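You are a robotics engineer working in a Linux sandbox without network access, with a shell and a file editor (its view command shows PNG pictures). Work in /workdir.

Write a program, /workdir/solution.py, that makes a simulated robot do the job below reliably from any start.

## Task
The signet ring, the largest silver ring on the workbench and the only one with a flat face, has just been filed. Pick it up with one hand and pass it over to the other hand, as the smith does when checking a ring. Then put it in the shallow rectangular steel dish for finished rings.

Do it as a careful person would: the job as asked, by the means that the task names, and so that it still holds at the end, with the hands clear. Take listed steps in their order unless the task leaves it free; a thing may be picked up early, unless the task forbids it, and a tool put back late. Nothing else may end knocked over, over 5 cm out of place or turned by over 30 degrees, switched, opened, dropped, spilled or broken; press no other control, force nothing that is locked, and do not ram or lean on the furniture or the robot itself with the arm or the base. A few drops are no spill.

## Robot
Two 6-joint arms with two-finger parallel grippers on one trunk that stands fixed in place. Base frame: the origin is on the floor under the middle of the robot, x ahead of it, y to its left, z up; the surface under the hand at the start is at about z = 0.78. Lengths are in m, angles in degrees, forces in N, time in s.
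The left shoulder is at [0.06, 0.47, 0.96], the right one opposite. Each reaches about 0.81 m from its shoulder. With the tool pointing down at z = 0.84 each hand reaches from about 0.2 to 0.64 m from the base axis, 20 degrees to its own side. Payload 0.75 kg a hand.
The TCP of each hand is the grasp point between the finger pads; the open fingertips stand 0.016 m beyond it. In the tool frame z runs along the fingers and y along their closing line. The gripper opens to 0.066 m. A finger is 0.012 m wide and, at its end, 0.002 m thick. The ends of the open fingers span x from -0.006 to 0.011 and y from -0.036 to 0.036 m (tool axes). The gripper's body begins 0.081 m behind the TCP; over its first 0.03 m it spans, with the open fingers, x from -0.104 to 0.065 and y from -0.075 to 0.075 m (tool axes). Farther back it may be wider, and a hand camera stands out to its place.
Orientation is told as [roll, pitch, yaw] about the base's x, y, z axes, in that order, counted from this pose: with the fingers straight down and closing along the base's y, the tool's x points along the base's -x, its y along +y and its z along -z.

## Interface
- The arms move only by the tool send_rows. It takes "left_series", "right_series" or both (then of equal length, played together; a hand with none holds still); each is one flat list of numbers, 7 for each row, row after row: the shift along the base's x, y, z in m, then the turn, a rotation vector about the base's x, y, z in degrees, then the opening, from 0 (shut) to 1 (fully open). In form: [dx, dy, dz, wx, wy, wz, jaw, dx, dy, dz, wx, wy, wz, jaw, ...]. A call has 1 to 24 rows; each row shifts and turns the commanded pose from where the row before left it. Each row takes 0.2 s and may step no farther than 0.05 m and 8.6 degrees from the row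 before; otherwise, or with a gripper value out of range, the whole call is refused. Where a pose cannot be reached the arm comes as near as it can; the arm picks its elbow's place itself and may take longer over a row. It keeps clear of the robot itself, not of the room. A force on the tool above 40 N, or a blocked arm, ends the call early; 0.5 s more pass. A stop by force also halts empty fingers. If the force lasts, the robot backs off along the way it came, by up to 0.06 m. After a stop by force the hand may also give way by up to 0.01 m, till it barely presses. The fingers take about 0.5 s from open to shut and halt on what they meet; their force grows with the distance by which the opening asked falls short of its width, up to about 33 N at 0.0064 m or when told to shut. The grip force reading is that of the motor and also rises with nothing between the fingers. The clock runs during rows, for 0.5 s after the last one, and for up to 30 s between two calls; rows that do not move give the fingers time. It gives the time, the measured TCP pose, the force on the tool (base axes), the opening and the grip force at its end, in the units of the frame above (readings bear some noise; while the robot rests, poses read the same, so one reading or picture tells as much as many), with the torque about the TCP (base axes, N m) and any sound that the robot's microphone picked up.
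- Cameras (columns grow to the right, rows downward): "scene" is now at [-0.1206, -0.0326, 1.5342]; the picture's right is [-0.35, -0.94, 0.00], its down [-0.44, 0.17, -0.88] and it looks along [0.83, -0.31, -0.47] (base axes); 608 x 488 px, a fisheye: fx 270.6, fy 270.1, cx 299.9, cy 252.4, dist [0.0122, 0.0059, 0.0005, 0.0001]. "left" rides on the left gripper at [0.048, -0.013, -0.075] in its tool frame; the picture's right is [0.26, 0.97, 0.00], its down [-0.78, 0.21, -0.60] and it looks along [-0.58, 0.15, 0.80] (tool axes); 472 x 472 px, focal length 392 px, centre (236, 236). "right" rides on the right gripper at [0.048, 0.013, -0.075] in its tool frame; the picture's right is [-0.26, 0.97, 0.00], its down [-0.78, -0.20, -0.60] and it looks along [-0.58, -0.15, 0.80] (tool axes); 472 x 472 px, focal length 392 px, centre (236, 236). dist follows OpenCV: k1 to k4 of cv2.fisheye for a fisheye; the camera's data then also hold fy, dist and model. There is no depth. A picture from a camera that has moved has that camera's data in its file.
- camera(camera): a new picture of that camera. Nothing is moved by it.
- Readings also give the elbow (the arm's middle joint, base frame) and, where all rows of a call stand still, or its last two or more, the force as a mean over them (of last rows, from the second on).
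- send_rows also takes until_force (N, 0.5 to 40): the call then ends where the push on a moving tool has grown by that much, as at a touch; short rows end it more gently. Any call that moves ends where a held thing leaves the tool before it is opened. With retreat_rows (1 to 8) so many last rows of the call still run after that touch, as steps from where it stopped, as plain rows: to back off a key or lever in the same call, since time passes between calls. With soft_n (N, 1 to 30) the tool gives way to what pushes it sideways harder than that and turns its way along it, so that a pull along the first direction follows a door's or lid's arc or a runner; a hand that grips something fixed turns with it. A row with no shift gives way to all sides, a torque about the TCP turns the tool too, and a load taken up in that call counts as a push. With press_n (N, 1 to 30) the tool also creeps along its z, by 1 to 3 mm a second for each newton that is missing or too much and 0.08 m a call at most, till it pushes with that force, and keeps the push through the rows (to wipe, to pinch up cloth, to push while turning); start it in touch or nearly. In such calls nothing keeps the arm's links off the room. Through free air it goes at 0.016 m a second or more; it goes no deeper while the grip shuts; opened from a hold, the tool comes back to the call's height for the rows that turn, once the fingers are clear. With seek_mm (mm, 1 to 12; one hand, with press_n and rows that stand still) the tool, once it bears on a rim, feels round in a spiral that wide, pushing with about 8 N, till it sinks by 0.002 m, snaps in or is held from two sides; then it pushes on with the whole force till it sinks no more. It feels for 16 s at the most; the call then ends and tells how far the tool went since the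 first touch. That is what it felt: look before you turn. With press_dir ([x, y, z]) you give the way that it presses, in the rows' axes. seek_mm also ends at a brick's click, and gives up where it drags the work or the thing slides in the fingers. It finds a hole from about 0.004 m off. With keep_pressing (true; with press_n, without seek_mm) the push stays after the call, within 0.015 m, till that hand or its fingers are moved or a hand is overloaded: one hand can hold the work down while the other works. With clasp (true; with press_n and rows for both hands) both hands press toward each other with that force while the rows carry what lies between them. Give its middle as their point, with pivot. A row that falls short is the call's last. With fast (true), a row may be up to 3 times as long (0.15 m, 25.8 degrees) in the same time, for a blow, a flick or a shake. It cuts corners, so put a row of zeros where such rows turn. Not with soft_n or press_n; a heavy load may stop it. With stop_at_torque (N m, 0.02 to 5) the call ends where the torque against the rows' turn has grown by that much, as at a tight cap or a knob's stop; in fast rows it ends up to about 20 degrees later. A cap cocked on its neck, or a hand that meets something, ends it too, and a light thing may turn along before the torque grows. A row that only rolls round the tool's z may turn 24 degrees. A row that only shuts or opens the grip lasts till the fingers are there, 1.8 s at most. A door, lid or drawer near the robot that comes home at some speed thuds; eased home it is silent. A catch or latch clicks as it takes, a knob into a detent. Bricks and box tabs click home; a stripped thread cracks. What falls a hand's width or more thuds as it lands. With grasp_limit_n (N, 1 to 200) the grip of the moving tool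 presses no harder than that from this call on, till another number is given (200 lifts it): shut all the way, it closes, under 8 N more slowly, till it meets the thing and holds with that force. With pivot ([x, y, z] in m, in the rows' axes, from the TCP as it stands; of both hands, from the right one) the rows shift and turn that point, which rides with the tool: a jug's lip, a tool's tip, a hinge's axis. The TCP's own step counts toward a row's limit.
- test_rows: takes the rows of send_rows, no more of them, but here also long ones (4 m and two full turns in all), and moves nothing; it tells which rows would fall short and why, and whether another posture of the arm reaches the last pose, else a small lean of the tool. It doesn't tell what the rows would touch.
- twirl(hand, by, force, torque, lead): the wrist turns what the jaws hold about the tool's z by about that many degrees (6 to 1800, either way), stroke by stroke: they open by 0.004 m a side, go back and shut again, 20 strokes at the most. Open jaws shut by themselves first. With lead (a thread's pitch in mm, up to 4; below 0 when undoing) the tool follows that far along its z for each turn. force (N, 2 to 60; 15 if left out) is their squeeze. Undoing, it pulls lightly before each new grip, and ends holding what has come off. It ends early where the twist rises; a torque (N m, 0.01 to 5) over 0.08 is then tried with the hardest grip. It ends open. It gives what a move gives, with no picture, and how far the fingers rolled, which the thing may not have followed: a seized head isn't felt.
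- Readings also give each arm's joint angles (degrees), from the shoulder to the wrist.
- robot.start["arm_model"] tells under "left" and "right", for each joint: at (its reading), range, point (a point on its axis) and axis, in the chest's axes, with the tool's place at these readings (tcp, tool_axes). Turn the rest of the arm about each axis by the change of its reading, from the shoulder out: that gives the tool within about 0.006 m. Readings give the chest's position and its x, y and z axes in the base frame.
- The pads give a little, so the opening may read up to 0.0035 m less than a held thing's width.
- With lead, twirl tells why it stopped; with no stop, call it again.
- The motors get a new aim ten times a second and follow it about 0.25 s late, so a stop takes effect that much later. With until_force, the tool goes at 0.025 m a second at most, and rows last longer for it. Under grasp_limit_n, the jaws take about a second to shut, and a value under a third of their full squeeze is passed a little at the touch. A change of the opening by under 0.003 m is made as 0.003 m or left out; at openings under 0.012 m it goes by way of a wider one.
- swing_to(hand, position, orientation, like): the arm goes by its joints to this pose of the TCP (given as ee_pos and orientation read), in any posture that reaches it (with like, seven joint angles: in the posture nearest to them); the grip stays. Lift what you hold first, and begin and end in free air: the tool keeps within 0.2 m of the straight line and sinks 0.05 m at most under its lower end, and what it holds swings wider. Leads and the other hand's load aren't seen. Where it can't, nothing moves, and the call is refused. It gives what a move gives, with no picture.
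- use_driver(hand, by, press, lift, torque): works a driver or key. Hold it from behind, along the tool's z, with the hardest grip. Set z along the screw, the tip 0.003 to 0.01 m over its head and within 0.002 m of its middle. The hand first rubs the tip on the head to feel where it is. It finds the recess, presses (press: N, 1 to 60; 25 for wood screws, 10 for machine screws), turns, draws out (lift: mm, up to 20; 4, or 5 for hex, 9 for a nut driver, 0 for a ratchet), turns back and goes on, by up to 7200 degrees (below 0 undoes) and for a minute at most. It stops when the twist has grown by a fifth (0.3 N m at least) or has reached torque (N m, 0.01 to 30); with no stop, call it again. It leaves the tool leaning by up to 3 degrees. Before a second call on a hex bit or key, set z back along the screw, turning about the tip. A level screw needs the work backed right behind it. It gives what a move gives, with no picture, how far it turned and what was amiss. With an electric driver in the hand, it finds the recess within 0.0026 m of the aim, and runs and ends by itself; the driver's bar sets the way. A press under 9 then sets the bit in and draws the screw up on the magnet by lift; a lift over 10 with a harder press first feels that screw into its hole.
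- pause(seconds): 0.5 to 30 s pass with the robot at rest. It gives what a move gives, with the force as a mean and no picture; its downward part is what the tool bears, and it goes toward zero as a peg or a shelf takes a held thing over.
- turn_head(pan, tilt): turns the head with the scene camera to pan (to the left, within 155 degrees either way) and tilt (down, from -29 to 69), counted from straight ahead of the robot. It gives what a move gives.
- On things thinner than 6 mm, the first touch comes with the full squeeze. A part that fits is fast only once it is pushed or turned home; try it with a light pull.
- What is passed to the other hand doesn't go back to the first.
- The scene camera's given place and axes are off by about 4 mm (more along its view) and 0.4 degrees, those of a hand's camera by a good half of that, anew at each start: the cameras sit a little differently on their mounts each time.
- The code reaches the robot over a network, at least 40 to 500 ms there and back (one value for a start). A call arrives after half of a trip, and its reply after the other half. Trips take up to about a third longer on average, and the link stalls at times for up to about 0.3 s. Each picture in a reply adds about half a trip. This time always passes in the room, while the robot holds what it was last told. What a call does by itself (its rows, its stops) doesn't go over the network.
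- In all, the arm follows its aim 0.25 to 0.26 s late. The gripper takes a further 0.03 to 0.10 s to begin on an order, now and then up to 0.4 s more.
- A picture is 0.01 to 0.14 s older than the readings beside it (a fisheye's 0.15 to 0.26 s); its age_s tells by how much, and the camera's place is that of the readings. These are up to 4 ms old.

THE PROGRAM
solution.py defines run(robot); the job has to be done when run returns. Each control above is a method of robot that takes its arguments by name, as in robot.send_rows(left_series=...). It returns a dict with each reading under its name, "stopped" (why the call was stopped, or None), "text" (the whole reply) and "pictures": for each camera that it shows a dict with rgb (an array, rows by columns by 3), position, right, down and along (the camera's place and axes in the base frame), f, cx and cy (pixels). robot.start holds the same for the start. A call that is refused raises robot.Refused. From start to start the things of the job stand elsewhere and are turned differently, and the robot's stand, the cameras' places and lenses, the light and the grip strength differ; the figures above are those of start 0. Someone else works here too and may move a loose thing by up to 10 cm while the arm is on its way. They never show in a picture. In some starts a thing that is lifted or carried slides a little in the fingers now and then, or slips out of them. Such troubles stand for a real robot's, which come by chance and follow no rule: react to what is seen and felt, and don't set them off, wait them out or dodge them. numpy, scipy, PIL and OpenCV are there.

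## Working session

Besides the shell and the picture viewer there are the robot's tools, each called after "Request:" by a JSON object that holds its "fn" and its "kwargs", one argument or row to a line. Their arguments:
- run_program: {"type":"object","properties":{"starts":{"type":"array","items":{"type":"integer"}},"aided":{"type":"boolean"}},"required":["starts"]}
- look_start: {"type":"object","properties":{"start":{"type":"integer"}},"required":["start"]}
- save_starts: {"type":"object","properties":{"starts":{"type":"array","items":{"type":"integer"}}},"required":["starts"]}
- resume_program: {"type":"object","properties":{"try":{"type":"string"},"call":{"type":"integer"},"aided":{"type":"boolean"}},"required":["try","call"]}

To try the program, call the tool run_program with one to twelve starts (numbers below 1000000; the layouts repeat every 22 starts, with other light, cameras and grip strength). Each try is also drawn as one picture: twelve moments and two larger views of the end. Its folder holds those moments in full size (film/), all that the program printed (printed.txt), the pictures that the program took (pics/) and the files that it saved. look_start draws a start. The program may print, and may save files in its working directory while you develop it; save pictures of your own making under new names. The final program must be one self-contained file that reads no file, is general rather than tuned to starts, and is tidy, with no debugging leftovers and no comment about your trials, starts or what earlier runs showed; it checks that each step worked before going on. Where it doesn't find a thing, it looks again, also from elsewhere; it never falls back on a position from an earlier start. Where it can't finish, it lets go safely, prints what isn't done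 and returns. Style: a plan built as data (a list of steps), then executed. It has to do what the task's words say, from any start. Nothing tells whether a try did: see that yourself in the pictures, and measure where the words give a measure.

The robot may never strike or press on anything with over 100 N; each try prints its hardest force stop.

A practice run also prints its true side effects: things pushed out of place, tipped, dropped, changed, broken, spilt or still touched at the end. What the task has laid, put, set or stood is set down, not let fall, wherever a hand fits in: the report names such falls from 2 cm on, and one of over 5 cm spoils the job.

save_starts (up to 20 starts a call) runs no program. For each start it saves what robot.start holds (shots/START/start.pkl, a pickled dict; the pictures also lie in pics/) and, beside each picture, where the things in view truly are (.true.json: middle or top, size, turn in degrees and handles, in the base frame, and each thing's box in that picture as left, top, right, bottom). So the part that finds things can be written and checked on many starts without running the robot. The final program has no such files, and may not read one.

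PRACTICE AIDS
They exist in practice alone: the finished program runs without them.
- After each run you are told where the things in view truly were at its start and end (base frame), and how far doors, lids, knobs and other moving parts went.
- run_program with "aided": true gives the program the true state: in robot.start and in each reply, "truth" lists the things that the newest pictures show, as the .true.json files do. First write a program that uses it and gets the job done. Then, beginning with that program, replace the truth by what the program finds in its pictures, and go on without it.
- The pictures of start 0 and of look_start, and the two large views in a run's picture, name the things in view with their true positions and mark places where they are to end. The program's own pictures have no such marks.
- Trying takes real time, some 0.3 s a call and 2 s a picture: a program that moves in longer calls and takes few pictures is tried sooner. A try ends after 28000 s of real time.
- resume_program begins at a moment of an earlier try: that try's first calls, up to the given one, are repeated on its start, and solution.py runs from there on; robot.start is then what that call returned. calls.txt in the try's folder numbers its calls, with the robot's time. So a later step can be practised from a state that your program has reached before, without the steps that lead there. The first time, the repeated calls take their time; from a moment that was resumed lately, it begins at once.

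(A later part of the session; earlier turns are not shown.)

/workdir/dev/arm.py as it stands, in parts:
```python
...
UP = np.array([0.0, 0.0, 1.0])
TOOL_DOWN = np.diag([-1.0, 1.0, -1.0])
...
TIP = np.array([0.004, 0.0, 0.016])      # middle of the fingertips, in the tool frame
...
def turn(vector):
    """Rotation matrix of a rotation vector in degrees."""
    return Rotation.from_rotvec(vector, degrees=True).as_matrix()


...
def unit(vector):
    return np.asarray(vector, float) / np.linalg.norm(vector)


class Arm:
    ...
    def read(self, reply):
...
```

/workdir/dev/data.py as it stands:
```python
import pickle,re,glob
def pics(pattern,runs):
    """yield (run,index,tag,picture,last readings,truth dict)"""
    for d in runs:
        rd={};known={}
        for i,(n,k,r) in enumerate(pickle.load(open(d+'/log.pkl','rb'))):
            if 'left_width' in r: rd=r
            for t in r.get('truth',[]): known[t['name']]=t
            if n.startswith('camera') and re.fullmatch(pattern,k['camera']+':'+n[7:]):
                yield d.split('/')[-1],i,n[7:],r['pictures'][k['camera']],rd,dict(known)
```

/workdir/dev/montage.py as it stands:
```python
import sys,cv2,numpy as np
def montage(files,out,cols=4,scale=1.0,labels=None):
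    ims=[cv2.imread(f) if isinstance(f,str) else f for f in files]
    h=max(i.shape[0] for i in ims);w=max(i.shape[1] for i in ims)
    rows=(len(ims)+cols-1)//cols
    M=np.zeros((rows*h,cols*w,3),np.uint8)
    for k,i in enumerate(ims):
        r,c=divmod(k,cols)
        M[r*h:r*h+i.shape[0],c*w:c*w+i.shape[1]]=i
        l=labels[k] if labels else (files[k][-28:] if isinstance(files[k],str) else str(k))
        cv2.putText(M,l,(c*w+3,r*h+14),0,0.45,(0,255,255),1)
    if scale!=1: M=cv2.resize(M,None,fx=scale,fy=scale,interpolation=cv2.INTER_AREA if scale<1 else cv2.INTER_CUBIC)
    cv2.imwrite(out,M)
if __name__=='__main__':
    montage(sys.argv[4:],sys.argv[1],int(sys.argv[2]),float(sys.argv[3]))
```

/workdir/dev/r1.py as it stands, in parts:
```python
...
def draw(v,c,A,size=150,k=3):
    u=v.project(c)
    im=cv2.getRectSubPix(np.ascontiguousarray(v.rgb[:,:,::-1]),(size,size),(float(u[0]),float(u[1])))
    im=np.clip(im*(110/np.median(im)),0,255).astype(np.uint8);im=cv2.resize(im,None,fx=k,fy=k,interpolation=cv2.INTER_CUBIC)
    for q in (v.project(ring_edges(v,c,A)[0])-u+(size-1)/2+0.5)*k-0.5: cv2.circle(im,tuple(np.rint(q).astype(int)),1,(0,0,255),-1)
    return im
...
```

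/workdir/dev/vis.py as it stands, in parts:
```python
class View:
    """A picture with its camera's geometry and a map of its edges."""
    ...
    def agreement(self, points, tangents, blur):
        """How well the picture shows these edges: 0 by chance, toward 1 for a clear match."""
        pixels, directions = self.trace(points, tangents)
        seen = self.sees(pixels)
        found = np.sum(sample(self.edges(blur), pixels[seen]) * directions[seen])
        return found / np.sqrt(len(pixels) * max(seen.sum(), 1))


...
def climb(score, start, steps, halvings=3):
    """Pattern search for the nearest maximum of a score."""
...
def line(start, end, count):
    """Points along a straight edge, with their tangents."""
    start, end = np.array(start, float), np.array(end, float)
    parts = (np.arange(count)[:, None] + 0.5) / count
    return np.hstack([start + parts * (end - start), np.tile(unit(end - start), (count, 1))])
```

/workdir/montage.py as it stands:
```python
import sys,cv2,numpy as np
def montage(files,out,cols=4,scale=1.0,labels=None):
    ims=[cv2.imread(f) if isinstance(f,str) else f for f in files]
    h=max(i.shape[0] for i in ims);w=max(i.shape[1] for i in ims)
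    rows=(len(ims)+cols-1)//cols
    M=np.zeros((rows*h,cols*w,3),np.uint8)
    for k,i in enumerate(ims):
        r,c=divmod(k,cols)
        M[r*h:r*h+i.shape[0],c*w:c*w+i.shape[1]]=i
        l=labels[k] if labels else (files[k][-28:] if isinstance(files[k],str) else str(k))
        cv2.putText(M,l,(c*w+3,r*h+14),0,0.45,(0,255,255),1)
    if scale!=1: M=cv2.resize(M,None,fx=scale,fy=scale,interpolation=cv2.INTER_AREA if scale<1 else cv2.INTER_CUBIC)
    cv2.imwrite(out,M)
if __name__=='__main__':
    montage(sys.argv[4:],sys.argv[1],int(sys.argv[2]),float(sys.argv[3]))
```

View /workdir/viz/a.png

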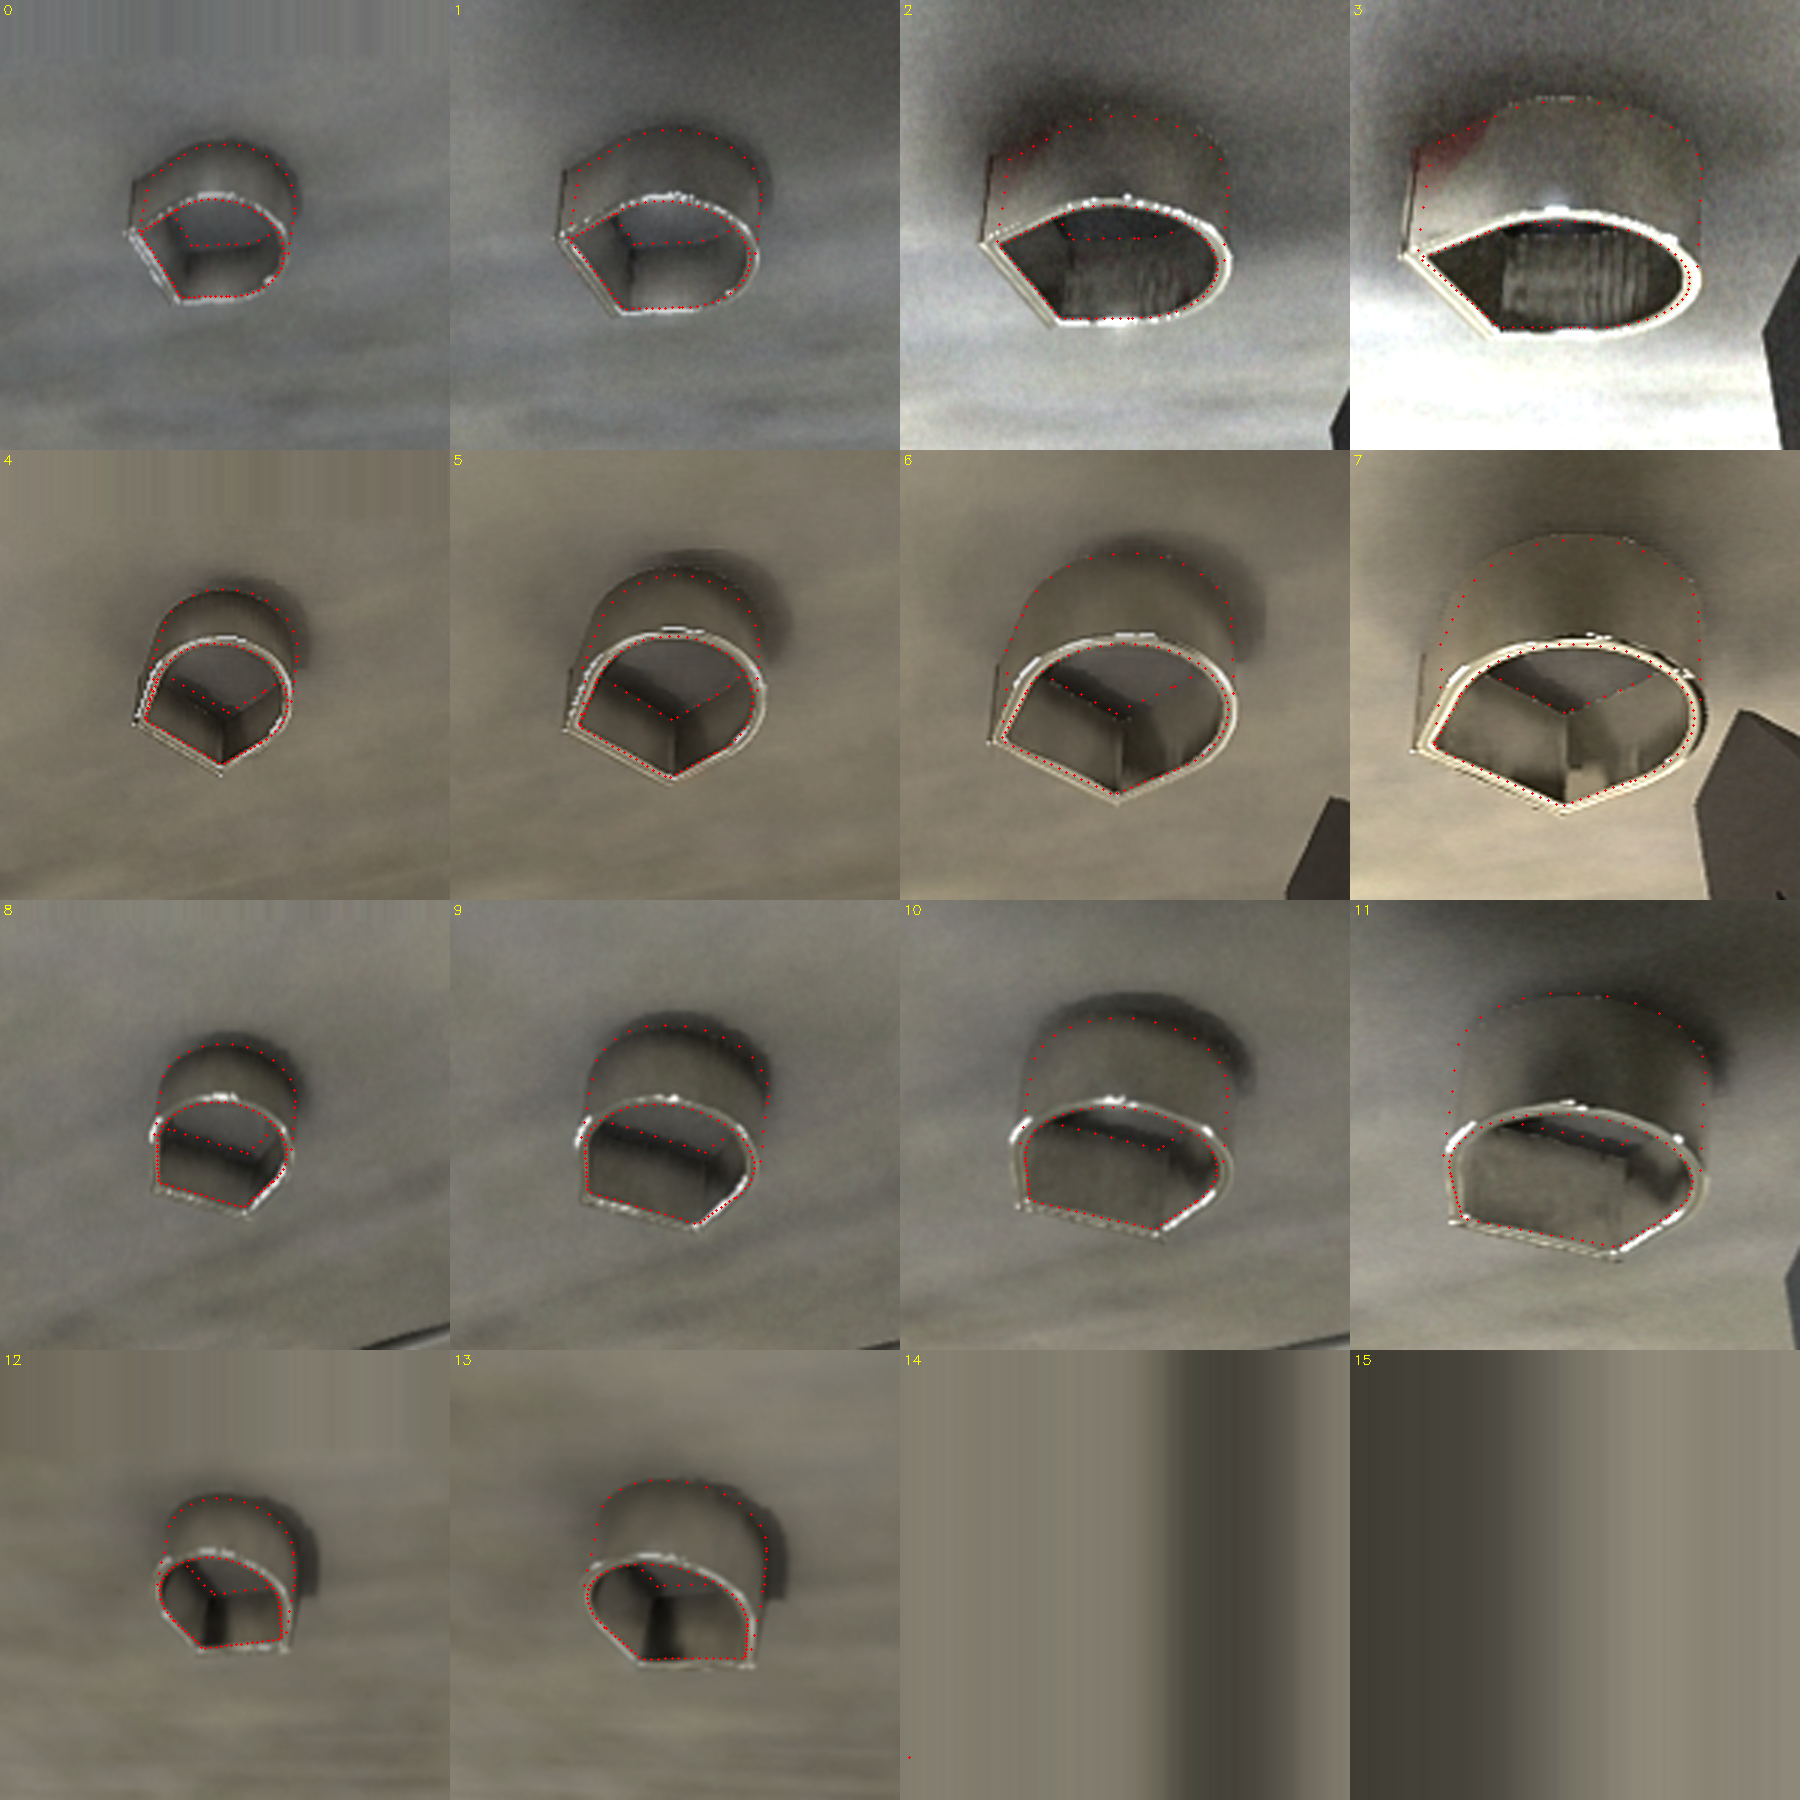

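```bash
cd /workdir && python - <<'EOF'
import json,glob
for f in sorted(glob.glob('shots/*/pics/*scene.true.json'))[:6]:
    d=json.load(open(f)); d=d if isinstance(d,list) else d.get('things',d)
    print([t for t in d if 'signet' in t['name'] or 'dish' in t['name']])
EOF
cat > dev/r2.py <<'EOF'
exec(open('dev/r1.py').read().split("if __name__")[0])
from functools import lru_cache
SH=np.array([9.9,10.3,7.0,11.2,12.2,8.3,11.0])*1e-3
ol=lru_cache(64)(outline)
def ring_edges(view,centre,axes,sh=None):
    sh=SH if sh is None else sh
    I,O=ol(*sh[:3]),ol(*sh[3:6])
    eye=(view.position-centre)@axes; lift=np.r_[UP*np.sign(eye[2])*sh[6]/2,0,0,0]
    facing=np.sum((eye-O[:,:3])*np.cross(O[:,3:],UP),1)>0
    thru=I[:,:2]+(eye[:2]-I[:,:2])*(2*lift[2]/(eye[2]+lift[2]))
    vis=np.hypot(*thru.T)<sh[0]
    E=[I+lift,O+lift,(O-lift)[facing],(I-lift)[vis&~facing]]
    for i in np.nonzero(facing!=np.roll(facing,1))[0]:
        q=O[i,:3]; E.append(line(q-lift[:3],q+lift[:3],8))
    E=np.vstack(E)
    return centre+E[:,:3]@axes.T,E[:,3:]@axes.T
def refine(view,c,A,tilt=2,sh=None,stages=((1.5,1),(0.6,0.4))):
    ray=unit(c-view.position);u=unit(np.cross(ray,view.axes[0]));B=np.array([u,np.cross(ray,u),ray])
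    pose=lambda x:(c+x[:3]@B,A@turn(x[3:]))
    x=np.zeros(6)
    for blur,k in stages:
        x,val=climb(lambda x:view.agreement(*ring_edges(view,*pose(x),sh),blur),x,np.array([6e-4,6e-4,3e-3,tilt,tilt,5])*k,2)
    return val,*pose(x)
if __name__=='__main__':
    fits=[(View(p),c,A) for p,c,A,val in pickle.load(open('dev/fits.pkl','rb')) if val>0.3]
    fits=[(v,v.position+(c-v.position)*0.945,A) for v,c,A in fits]
    for it in range(5):
        fits=[(v,*refine(v,c,A,stages=((0.6,0.4),))[1:]) for v,c,A in fits]
        SH,val=climb(lambda s:np.mean([v.agreement(*ring_edges(v,c,A,s),0.6) for v,c,A in fits]),SH,np.array([1,1,1,0,1,1,1])*3e-4,2)
        print((SH*1e3).round(2).tolist(),val)
    for v,c,A in fits: print(c*1e3,f'{v.agreement(*ring_edges(v,c,A),0.6):.2f} tilt {np.degrees(np.arccos(A[2,2])):.1f}')
    montage([draw(v,c,A) for v,c,A in fits[:12]],'viz/a.png',4,1)
EOF
python dev/r2.py
```

```text
[{'name': 'polished signet ring', 'centre': [0.434, 0.013, 0.786], 'size': [0.023, 0.023, 0.011], 'yaw': 43.0, 'tilt': 1, 'foot_top_z': [0.78, 0.791], 'box': [222, 379, 231, 388]}, {'name': 'steel dish', 'centre': [0.629, -0.062, 0.789], 'size': [0.11, 0.08, 0.018], 'yaw': -173.0, 'tilt': 0, 'foot_top_z': [0.78, 0.798], 'box': [225, 327, 248, 351]}]
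[{'name': 'polished signet ring', 'centre': [0.641, 0.146, 0.786], 'size': [0.023, 0.023, 0.011], 'yaw': -83.0, 'tilt': 1, 'foot_top_z': [0.78, 0.791]}, {'name': 'steel dish', 'centre': [0.592, -0.061, 0.789], 'size': [0.11, 0.08, 0.018], 'yaw': -76.0, 'tilt': 0, 'foot_top_z': [0.78, 0.798], 'box': [222, 356, 257, 382]}]
[{'name': 'steel dish', 'centre': [0.606, -0.109, 0.789], 'size': [0.11, 0.08, 0.018], 'yaw': 173.0, 'tilt': 0, 'foot_top_z': [0.78, 0.798], 'box': [301, 336, 323, 359]}]
[{'name': 'steel dish', 'centre': [0.664, -0.094, 0.789], 'size': [0.11, 0.08, 0.018], 'yaw': 156.0, 'tilt': 0, 'foot_top_z': [0.78, 0.798], 'box': [395, 196, 424, 222]}]
[{'name': 'polished signet ring', 'centre': [0.521, 0.066, 0.786], 'size': [0.023, 0.023, 0.011], 'yaw': 19.0, 'tilt': 1, 'foot_top_z': [0.78, 0.791], 'box': [177, 358, 185, 367]}, {'name': 'steel dish', 'centre': [0.611, -0.202, 0.789], 'size': [0.11, 0.08, 0.018], 'yaw': -118.0, 'tilt': 0, 'foot_top_z': [0.78, 0.798], 'box': [229, 315, 259, 332]}]
[{'name': 'polished signet ring', 'centre': [0.661, 0.117, 0.786], 'size': [0.023, 0.023, 0.011], 'yaw': 3.0, 'tilt': 1, 'foot_top_z': [0.78, 0.791]}, {'name': 'steel dish', 'centre': [0.596, -0.012, 0.789], 'size': [0.11, 0.08, 0.018], 'yaw': -113.0, 'tilt': 0, 'foot_top_z': [0.78, 0.798], 'box': [311, 131, 341, 155]}]
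[9.9, 10.38, 7.3, 11.2, 10.4, 6.88, 11.0] 0.7526191040618518
[9.9, 10.38, 7.3, 11.2, 10.4, 6.88, 11.0] 0.7876893903037695
[9.9, 10.38, 7.3, 11.2, 10.4, 6.88, 11.0] 0.7876893903037695
[9.9, 10.38, 7.3, 11.2, 10.4, 6.88, 11.0] 0.7876893903037695
[9.9, 10.38, 7.3, 11.2, 10.4, 6.88, 11.0] 0.7876893903037695
[640.8 151.1 785.7] 0.65 tilt 1.6
[641.7 152.3 785.4] 0.64 tilt 1.0
[645.6 151.4 782.9] 0.80 tilt 3.5
[643.3 152.7 784.7] 0.84 tilt 3.8
[501.3 184.  783.6] 0.93 tilt 2.8
[505.8 185.3 782.1] 0.86 tilt 2.5
[507.  186.2 782.9] 0.83 tilt 2.7
[509.4 186.6 782.2] 0.87 tilt 1.2
[506.3  -2.9 792.3] 0.75 tilt 4.7
[507.3  -3.9 790.9] 0.73 tilt 4.0
[513.2  -8.9 786. ] 0.61 tilt 3.5
[506.9  -5.2 790.1] 0.54 tilt 4.5
[663.7 118.8 769.5] 1.01 tilt 4.6
[659.9 119.1 774.9] 0.97 tilt 3.6
```

View /workdir/viz/a.png

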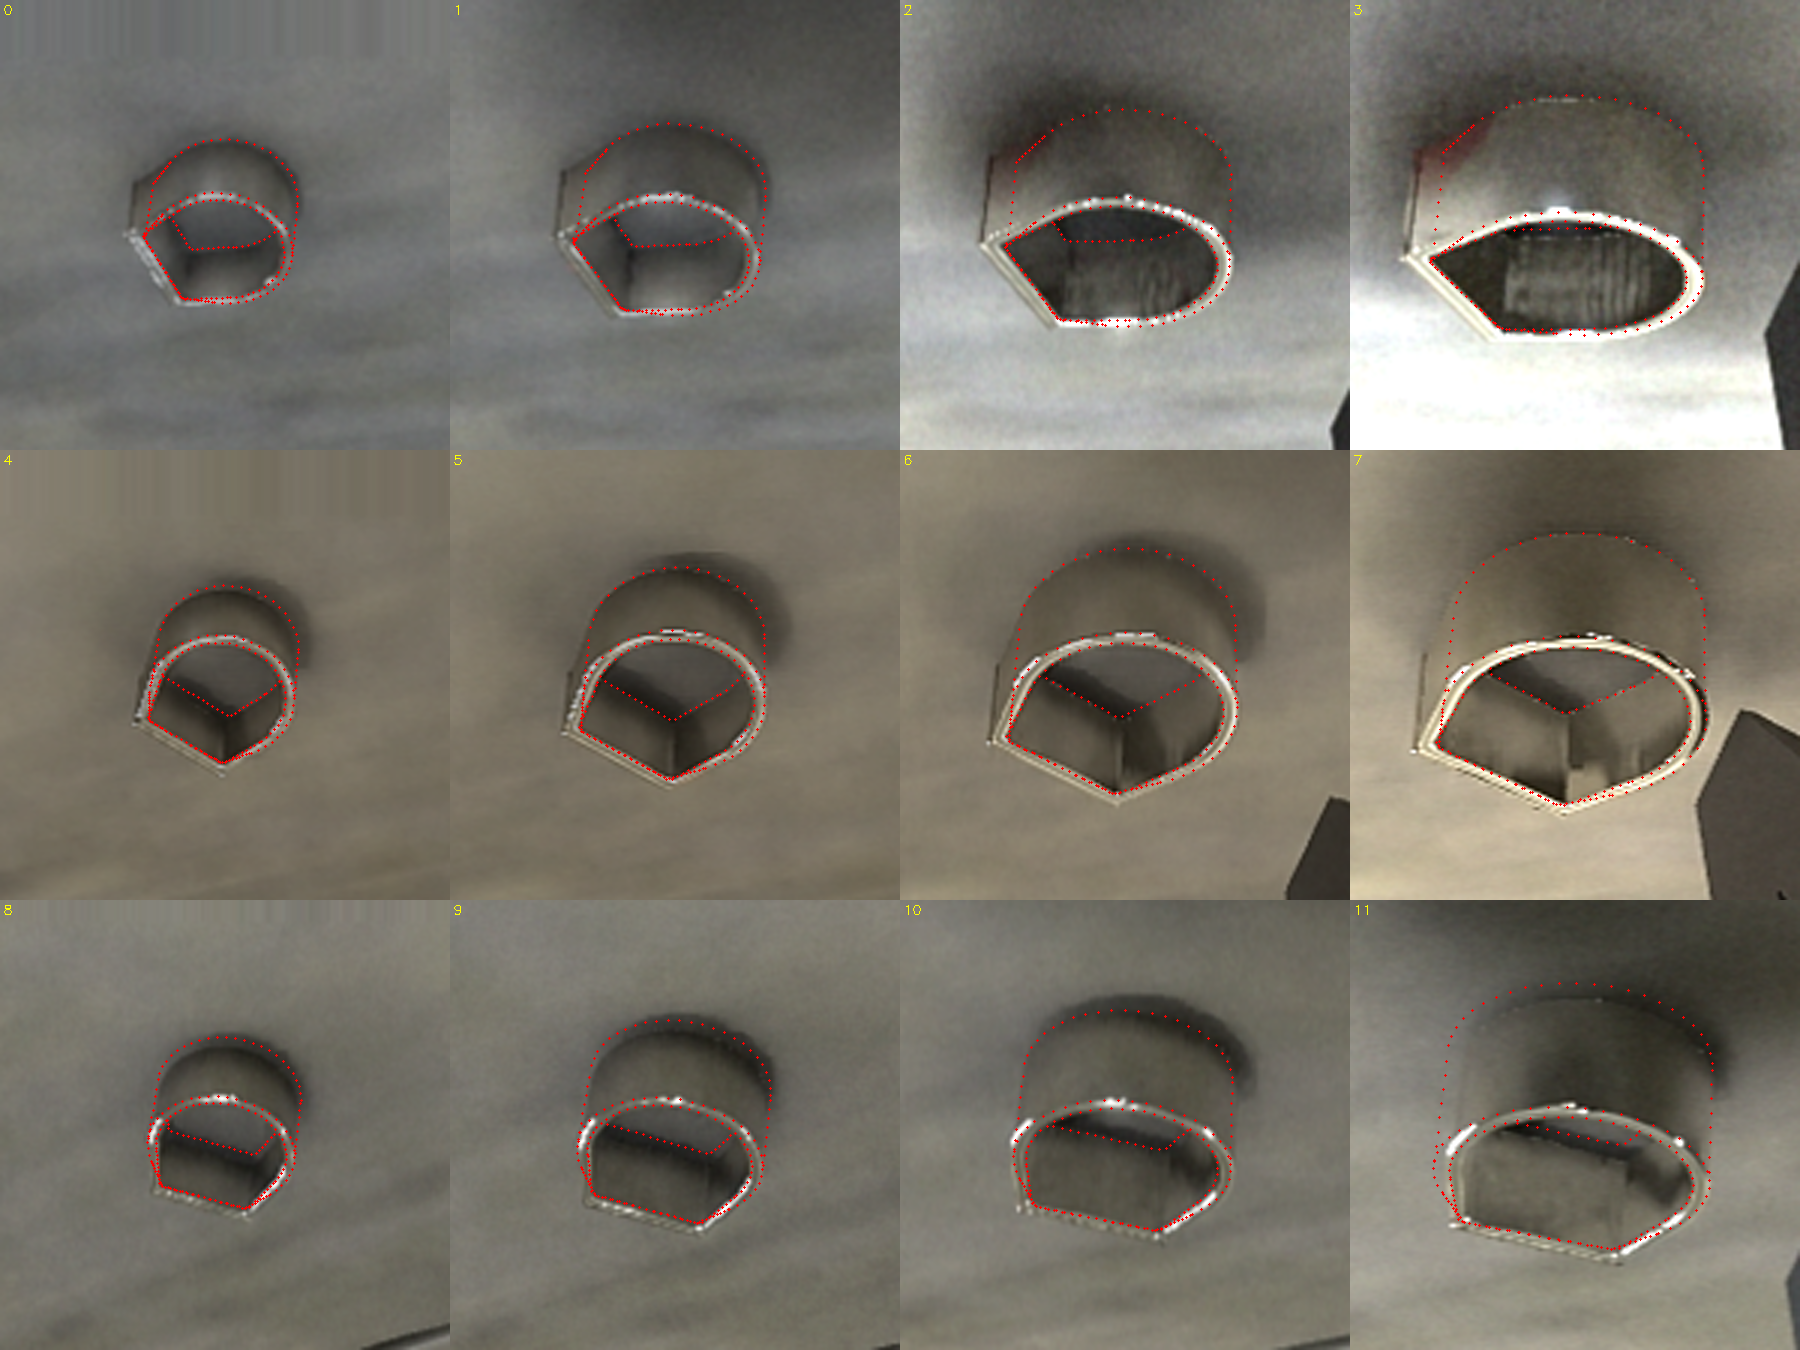

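```bash
cd /workdir && cat > dev/vis.py <<'EOF'


# ---------------------------------------------------------------- pictures

class View:
    """A picture with its camera's geometry and a map of its edges."""

    def __init__(self, picture, offset=np.zeros(3)):
        self.rgb = picture["rgb"]
        self.axes = np.array([picture["right"], picture["down"], picture["along"]], float)
        self.position = np.array(picture["position"], float) + offset
        self.focal = np.array([picture["f"], picture.get("fy", picture["f"])])
        self.middle = np.array([picture["cx"], picture["cy"]]) - 0.5
        self.fisheye = picture["dist"] if picture.get("model") == "fisheye" else None
        self.size = np.array(self.rgb.shape[1::-1])
        self.hidden = np.zeros(self.rgb.shape[:2], np.uint8)
        self.directions, self.blurred = edge_map(self.rgb), {}

    def stretch(self, angle):
        return 1 + sum(k * angle ** (2 * n + 2) for n, k in enumerate(self.fisheye))

    def project(self, points):
        local = (points - self.position) @ self.axes.T
        across, depth = local[..., :2], local[..., 2:]
        if self.fisheye is None:
            return self.middle + self.focal * across / np.maximum(depth, 1e-3)
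        radius = np.maximum(np.linalg.norm(across, axis=-1, keepdims=True), 1e-9)
        angle = np.arctan2(radius, depth)
        return self.middle + self.focal * across * angle * self.stretch(angle) / radius

    def ray(self, pixel):
        across = (pixel - self.middle) / self.focal
        if self.fisheye is not None:
            bent = angle = max(np.linalg.norm(across), 1e-9)
            for _ in range(5):
                angle = bent / self.stretch(angle)
            across = across * np.tan(angle) / bent
        return unit(np.r_[across, 1.0] @ self.axes)

    def frames(self, pixels, margin=1):
        return np.all((pixels >= margin) & (pixels <= self.size - 1 - margin), axis=-1)

    def hide(self, corners):
        """Leave out what lies behind a convex body."""
        outline = cv2.convexHull(np.clip(self.project(corners), -9999, 9999).astype(np.int32))
        cv2.fillConvexPoly(self.hidden, outline, 1)
        cv2.polylines(self.hidden, [outline], True, 1, 7)

    def edges(self, blur):
        """The edge map widened by a blur, less broad textures such as wood grain."""
        if blur not in self.blurred:
            visible = self.directions * (self.hidden == 0)[:, :, None]
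            fine, broad = (cv2.GaussianBlur(visible, (0, 0), sigma) for sigma in (blur, blur + 5))
            self.blurred[blur] = (fine - broad) * max(1.0, blur / 1.5) ** 0.5
        return self.blurred[blur]

    def trace(self, edges):
        """Pixels of points on edges, and the edges' directions there as doubled angles."""
        pixels = self.project(edges[:, :3])
        du, dv = (self.project(edges[:, :3] + 1e-4 * edges[:, 3:]) - pixels).T
        return pixels, np.column_stack([dv * dv - du * du, -2 * du * dv]) / (du * du + dv * dv + 1e-12)[:, None]

    def agreement(self, edges, blur):
        """How well the picture shows these edges: 0 by chance, toward 1 for a clear match."""
        pixels, directions = self.trace(edges)
        seen = self.frames(pixels)
        column, row = np.rint(pixels[seen]).astype(int).T
        found = np.sum(sample(self.edges(blur), pixels[seen]) * directions[seen])
        return found / np.sqrt(len(pixels) * max(np.sum(self.hidden[row, column] == 0), len(pixels) / 3))

    def best_shift(self, edges, blur, radius):
        """The shift of these edges in the picture, by up to so many pixels, that fits best, after its score."""
        pixels, directions = self.trace(edges)
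        near = self.frames(pixels, -radius)
        if not near.any():
            return 0.0, np.zeros(2)
        corner = np.floor(pixels[near].min(0)).astype(int)
        column, row = (np.rint(pixels[near]).astype(int) - corner).T
        template = np.zeros((row.max() + 1, column.max() + 1, 2), np.float32)
        np.add.at(template, (row, column), directions[near] / len(pixels))
        size = tuple(int(n + 2 * radius) for n in template.shape[1::-1])
        cut = np.float32([[1, 0, radius - corner[0]], [0, 1, radius - corner[1]]])
        window = cv2.warpAffine(self.edges(blur), cut, size, flags=cv2.INTER_NEAREST)
        _, score, _, place = cv2.minMaxLoc(cv2.matchTemplate(window, template, cv2.TM_CCORR))
        return score, np.array(place) - radius


def edge_map(rgb):
    """Edge direction at each pixel as a doubled angle, so that polarity does not count; strong edges saturate."""
    image = cv2.GaussianBlur(np.log(rgb.astype(np.float32) + 25), (0, 0), 0.8)
    gu, gv = cv2.Sobel(image, -1, 1, 0), cv2.Sobel(image, -1, 0, 1)
    uu, vv, uv = (gu * gu).sum(2), (gv * gv).sum(2), (gu * gv).sum(2)
    power = uu + vv
    grain = 4 * np.median(power) + 1e-6
    weight = np.log1p(power / grain) ** 0.7 / (power + 1e-9) / 1.5
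    return np.dstack([(uu - vv) * weight, 2 * uv * weight]).astype(np.float32)


def sample(image, pixels):
    corner = np.floor(pixels).astype(int)
    (u, v), (du, dv) = corner.T, (pixels - corner).T[:, :, None]
    return ((1 - dv) * ((1 - du) * image[v, u] + du * image[v, u + 1])
            + dv * ((1 - du) * image[v + 1, u] + du * image[v + 1, u + 1]))


def climb(score, start, steps):
    """Pattern search for the nearest maximum of a score."""
    best, value = start, score(start)
    for scale in (1, 0.5, 0.25):
        for _ in range(12):
            before = value
            for step in scale * np.diag(steps)[steps > 0]:
                for trial in (best + step, best - step):
                    trial_value = score(trial)
                    if trial_value > value:
                        best, value = trial, trial_value
                        break
            if value == before:
                break
    return best, value


Sighting = namedtuple("Sighting", "score centre axes")
NOTHING = Sighting(0.0, np.zeros(3), np.eye(3))


def drawn(shape, view, centre, axes):
    """The edges that a shape at this pose shows to a camera, as rows of point and tangent."""
    edges = shape((view.position - centre) @ axes)
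    return np.hstack([centre + edges[:, :3] @ axes.T, edges[:, 3:] @ axes.T])


def refine(view, shape, centre, axes, turns):
    """Fit a shape's pose closely; turns are the first steps about its own axes, in degrees."""
    distance = np.linalg.norm(centre - view.position)
    along = (centre - view.position) / distance
    across = unit(np.cross(along, view.axes[0]))
    frame = np.array([across, np.cross(along, across), along])
    pixel = distance / view.focal[0]
    steps = np.r_[1.5 * pixel, 1.5 * pixel, 0.02 * distance, turns]

    def pose(change):
        return centre + change[:3] @ frame, axes @ turn(change[3:])

    change = np.zeros(6)
    for blur, scale in ((1.5, 1.0), (0.7, 0.4)):
        change, score = climb(lambda x: view.agreement(drawn(shape, view, *pose(x)), blur), change, scale * steps)
    return Sighting(score, *pose(change))


def locate(view, shape, guesses, attitudes, slack, depths, turns=(2, 2, 5), blur=1.8):
    """The best fit of a shape within slack of a guess, in about one of the attitudes.

    Depths are the factors by which its distance may differ from that of the guess.
    """
    hits = []
    for guess in guesses:
        pixel, distance = view.project(guess), np.linalg.norm(guess - view.position)
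        radius = int(slack * view.focal[0] / max(distance, 0.06)) + 2
        if not view.frames(pixel, -radius):
            continue
        for depth in depths:
            for axes in attitudes:
                edges = drawn(shape, view, view.position + depth * (guess - view.position), axes)
                score, shift = view.best_shift(edges, blur, radius)
                hits.append(Sighting(score, view.position + view.ray(pixel + shift) * depth * distance, axes))
    hits.sort(key=lambda hit: -hit.score)
    fits = [refine(view, shape, hit.centre, hit.axes, turns) for hit in hits[:5]]
    return max(fits + [NOTHING], key=lambda fit: fit.score)
EOF
cat > dev/shapes.py <<'EOF'


# ---------------------------------------------------------------- shapes, as rows of point and tangent

def line(start, end, count):
    start, end = np.array(start, float), np.array(end, float)
    parts = (np.arange(count)[:, None] + 0.5) / count
    return np.hstack([start + parts * (end - start), np.tile(unit(end - start), (count, 1))])


def arc(middle, radius, first, last, count):
    angles = np.linspace(first, last, count)
    cos, sin, zero = np.cos(angles), np.sin(angles), np.zeros(count)
    return np.column_stack([middle[0] + radius * cos, middle[1] + radius * sin, zero, -sin, cos, zero])


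def raised(edges, height):
    return edges + [0, 0, height, 0, 0, 0]


def signet_outline(radius, face, half_width):
    """A circle that runs out into a flat face across its x axis."""
    upper, lower = [face, half_width, 0], [face, -half_width, 0]
    start = np.arctan2(half_width, face) + np.arccos(radius / np.hypot(face, half_width))
    band = arc([0, 0], radius, start, 2 * np.pi - start, 36)
    return np.vstack([band, line(band[-1, :3], lower, 9), line(lower, upper, 15), line(upper, band[0, :3], 9)])


def rounded_rectangle(length, width, radius):
    x, y = length / 2 - radius, width / 2 - radius
    corners = [arc(middle, radius, n * np.pi / 2, (n + 1) * np.pi / 2, 7)
               for n, middle in enumerate([(x, y), (-x, y), (-x, -y), (x, -y)])]
    sides = [line(corners[n - 1][-1, :3], corners[n][0, :3], 22 if n % 2 else 14) for n in range(4)]
    return np.vstack(corners + sides)


RING_RADIUS, RING_BORE, RING_WIDTH = 0.0112, 0.0099, 0.011
RING_OUTSIDE = signet_outline(RING_RADIUS, 0.0122, 0.0083)
RING_INSIDE = signet_outline(RING_BORE, 0.0104, 0.0073)
DISH_SIZE, DISH_HEIGHT = np.array([0.11, 0.08]), 0.018
DISH_RIM = np.vstack([rounded_rectangle(*DISH_SIZE, 0.012), rounded_rectangle(*(DISH_SIZE - 0.006), 0.009)])


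def ring_shape(eye):
    """The signet ring, its bore along z and its face toward x, as seen from the eye."""
    near = np.copysign(RING_WIDTH / 2, eye[2])
    facing = np.sum((eye - RING_OUTSIDE[:, :3]) * np.cross(RING_OUTSIDE[:, 3:], UP), axis=1) > 0
    sight = RING_INSIDE[:, :2] + (eye[:2] - RING_INSIDE[:, :2]) * 2 * near / (eye[2] + near)
    through = ~facing & (np.hypot(*sight.T) < RING_BORE)
    flanks = [line(point - near * UP, point + near * UP, 8) for point in RING_OUTSIDE[facing != np.roll(facing, 1), :3]]
    return np.vstack([raised(RING_INSIDE, near), raised(RING_OUTSIDE, near),
                      raised(RING_OUTSIDE[facing], -near), raised(RING_INSIDE[through], -near), *flanks])


def dish_shape(eye):
    """The rim of the dish, about its middle."""
    return DISH_RIM


def finger_corners(opening, side, back):
    """Corners of a finger's section so far behind its tip: two on the pad, then two on the outside."""
    half, pad = 0.00495 + 0.3475 * back, opening / 2 + 0.092 * back
    outer = opening / 2 + 0.0015 + 0.43 * back
    return np.array([[-half, side * pad, -back], [half, side * pad, -back],
                     [0.00495 + 0.2 * back, side * outer, -back], [-half, side * outer, -back]])


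def finger_shape(opening):
    """The edges of a hand's fingers that its own camera sees, about the point between their tips."""
    edges = []
    for side in (-1, 1):
        tip, root = finger_corners(opening, side, 0.0), finger_corners(opening, side, 0.04)
        edges += [line(tip[0], tip[1], 10), line(tip[0], root[0], 20), line(tip[2], root[2], 20)]
    return np.vstack(edges)
EOF
sed -i '1i from collections import namedtuple\n' dev/arm.py
cat > dev/base.py <<'EOF'
exec(open('dev/arm.py').read()+open('dev/vis.py').read()+open('dev/shapes.py').read())
from data import pics
from montage import montage
import glob,time,pickle,json,sys
np.set_printoptions(precision=1,suppress=True,linewidth=200)
def overlay(v,shape,c,A,size=None,k=1):
    im=np.ascontiguousarray(v.rgb[:,:,::-1]);q=v.project(drawn(shape,v,c,A)[:,:3])
    if size:
        u=v.project(c);im=cv2.getRectSubPix(im,(size,size),(float(u[0]),float(u[1])));q=q-u+(size-1)/2
    im=np.clip(im*(100/max(np.median(im),50)),0,255).astype(np.uint8);im=cv2.resize(im,None,fx=k,fy=k,interpolation=cv2.INTER_CUBIC)
    for p in np.clip((q+0.5)*k-0.5,-999,9999): cv2.circle(im,tuple(np.rint(p).astype(int)),1,(0,0,255),-1)
    return im
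def hideself(v,rd,side):
    R=Rotation.from_euler("xyz",rd[side+"_orientation"],degrees=True).as_matrix()@TOOL_DOWN;P=np.array(rd[side+'_ee_pos'])+R@TIP
    for g in(-1,1): v.hide(P+np.vstack([finger_corners(rd[side+'_width'],g,b) for b in(0,0.07)])@R.T)
EOF
cat > dev/d1.py <<'EOF'
exec(open('dev/base.py').read())
ims=[];fits=[]
for run,i,tag,p,rd,tr in pics('right:d0.*',glob.glob('runs/009*')):
    v=View(p);hideself(v,rd,'right');t=tr['steel dish'];g=np.array(t['centre'])+UP*0.009;t0=time.time()
    f=locate(v,dish_shape,[g],[turn(UP*(t['yaw']+d)) for d in(-8,0,8)],0.025,(0.88,0.94,1,1.06,1.12),(1.5,1.5,2),blur=3)
    print(run,tag,f'{f.score:.2f}',(f.centre-g)*1e3,f'{np.degrees(np.arccos(f.axes[2,2])):.1f} {time.time()-t0:.1f}s');fits.append((v,f))
    im=overlay(v,dish_shape,f.centre,f.axes);im[v.hidden>0,0]=120;ims.append(im)
montage(ims,'viz/a.png',4,1)
EOF
python dev/d1.py
```

```text
009_start13 d0.14 0.54 [ 1.8 -2.9  1.4] 2.4 0.2s
009_start13 d0.07 0.34 [  3.3 -11.5  -5.3] 2.0 0.3s
009_start1 d0.14 0.59 [ 25.6  17.1 -30.3] 3.1 0.2s
009_start1 d0.07 0.58 [ 0.6  6.3 -2.3] 1.2 0.3s
009_start20 d0.14 0.63 [7.8 2.3 7. ] 4.7 0.2s
009_start20 d0.07 0.54 [5.7 0.7 5.2] 3.6 0.3s
009_start6 d0.14 0.50 [  0.2  -3.5 -10.7] 1.5 0.2s
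009_start6 d0.07 0.40 [ 2.5 -5.2 -7.7] 2.8 0.3s
```

View /workdir/viz/a.png

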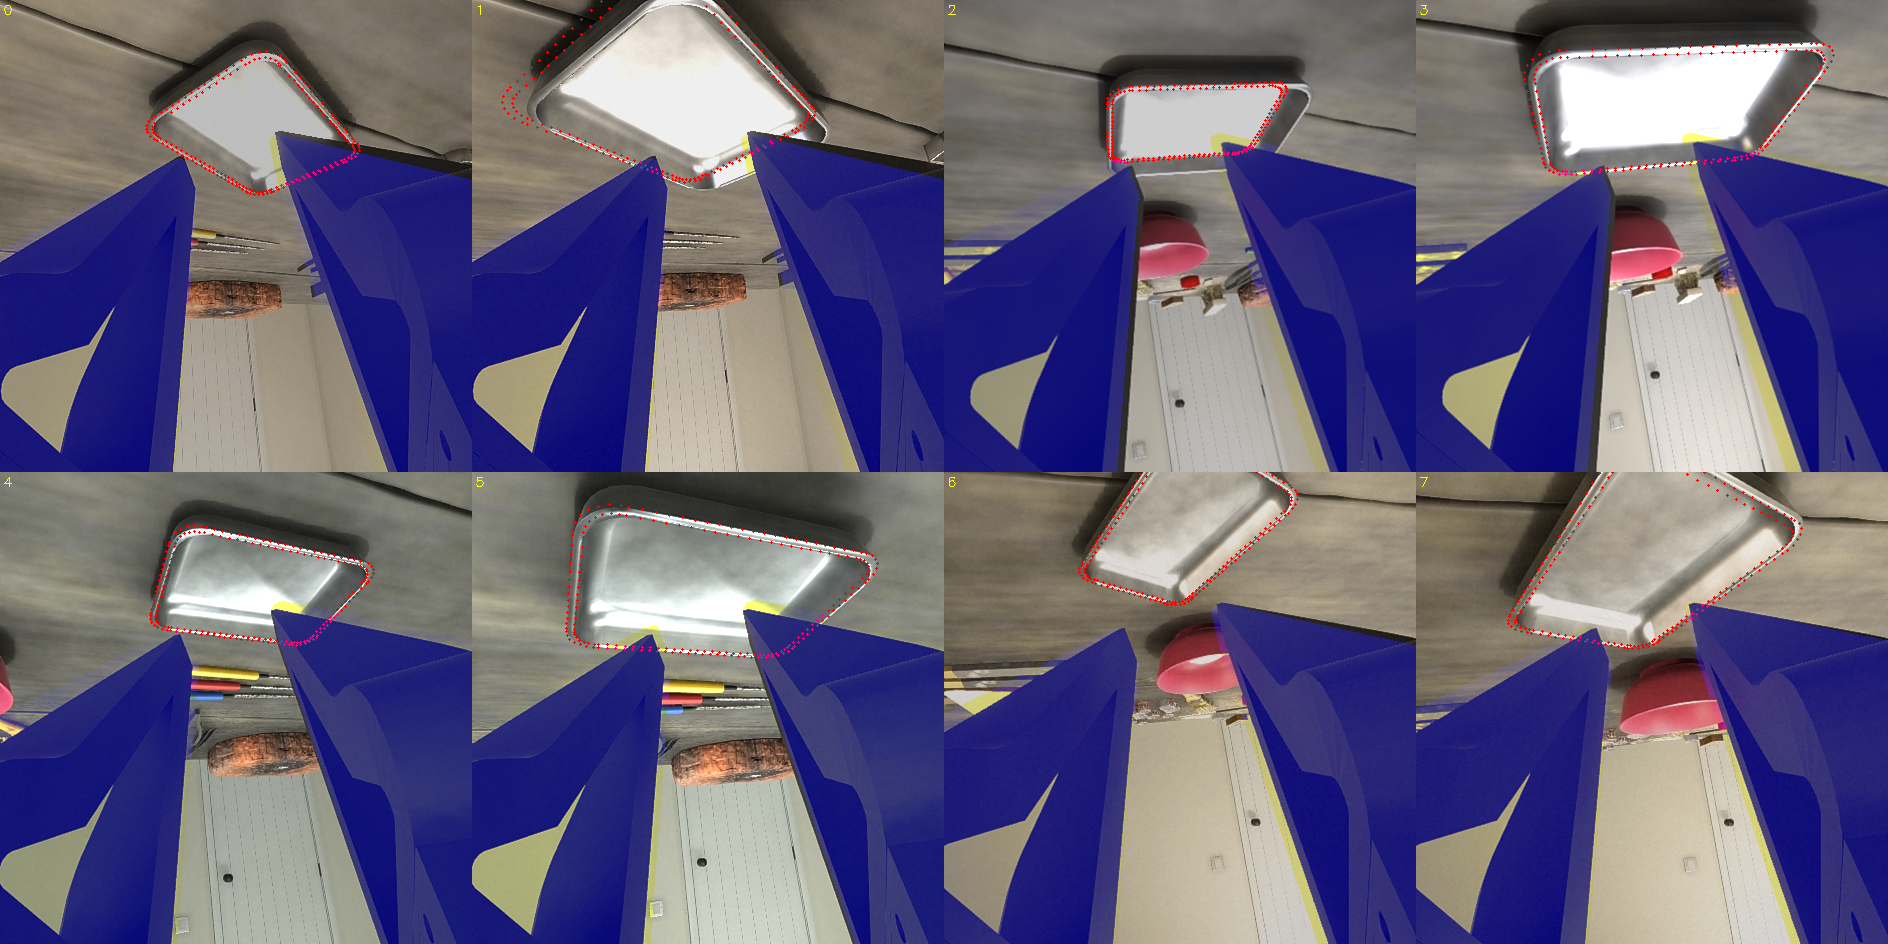

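```bash
cd /workdir && cat > dev/d2.py <<'EOF'
exec(open('dev/base.py').read())
ims=[];fits=[]
def mk(r,w,drop=0): 
    E=np.vstack([rounded_rectangle(*DISH_SIZE,r),raised(rounded_rectangle(*(DISH_SIZE-2*w),r-w),drop)]);return lambda eye:E
sh=mk(0.016,0.002)
for run,i,tag,p,rd,tr in pics('right:d0.*',glob.glob('runs/009*')):
    v=View(p);hideself(v,rd,'right');t=tr['steel dish'];g=np.array(t['centre'])+UP*0.009;t0=time.time()
    f=locate(v,sh,[g],[turn(UP*(t['yaw']+d)) for d in(-4,0,4)],0.02,(0.94,0.97,1,1.03,1.06),(1.5,1.5,2),blur=2.5)
    print(run,tag,f'{f.score:.2f}',(f.centre-g)*1e3,f'{np.degrees(np.arccos(f.axes[2,2])):.1f} {time.time()-t0:.1f}s');fits.append((v,f))
    X,Y=np.meshgrid(np.arange(-70,70,0.25)/1e3,np.arange(-55,55,0.25)/1e3)
    q=v.project(f.centre+np.dstack([X,Y,0*X])@f.axes.T).astype(np.float32)
    im=cv2.remap(np.ascontiguousarray(v.rgb[:,:,::-1]),q,None,cv2.INTER_CUBIC)
    for e in sh(0)[::2]: cv2.circle(im,(int(round((e[0]*1e3+70)*4)),int(round((e[1]*1e3+55)*4))),1,(0,0,255),-1)
    ims.append(im)
montage(ims[:6],'viz/a.png',3,1)
pickle.dump([(v,tuple(f)) and (tuple(f)) for v,f in fits],open('dev/dfits.pkl','wb'))
EOF
python dev/d2.py
```

```text
009_start13 d0.14 0.59 [ 3.7 -2.4 -1. ] 2.3 0.2s
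009_start13 d0.07 0.43 [ 8.3 -2.7 -6.3] 4.4 0.3s
009_start1 d0.14 0.71 [  5.6  17.9 -16.2] 5.4 0.2s
009_start1 d0.07 0.68 [ 0.7  7.7 -2.9] 1.9 0.2s
009_start20 d0.14 0.67 [6.2 2.  8.3] 2.7 0.2s
009_start20 d0.07 0.53 [3.9 0.9 6.4] 2.6 0.2s
009_start6 d0.14 0.57 [-0.6 -4.2 -9.6] 2.0 0.2s
009_start6 d0.07 0.56 [ 0.4 -4.7 -7.4] 1.7 0.2s
```

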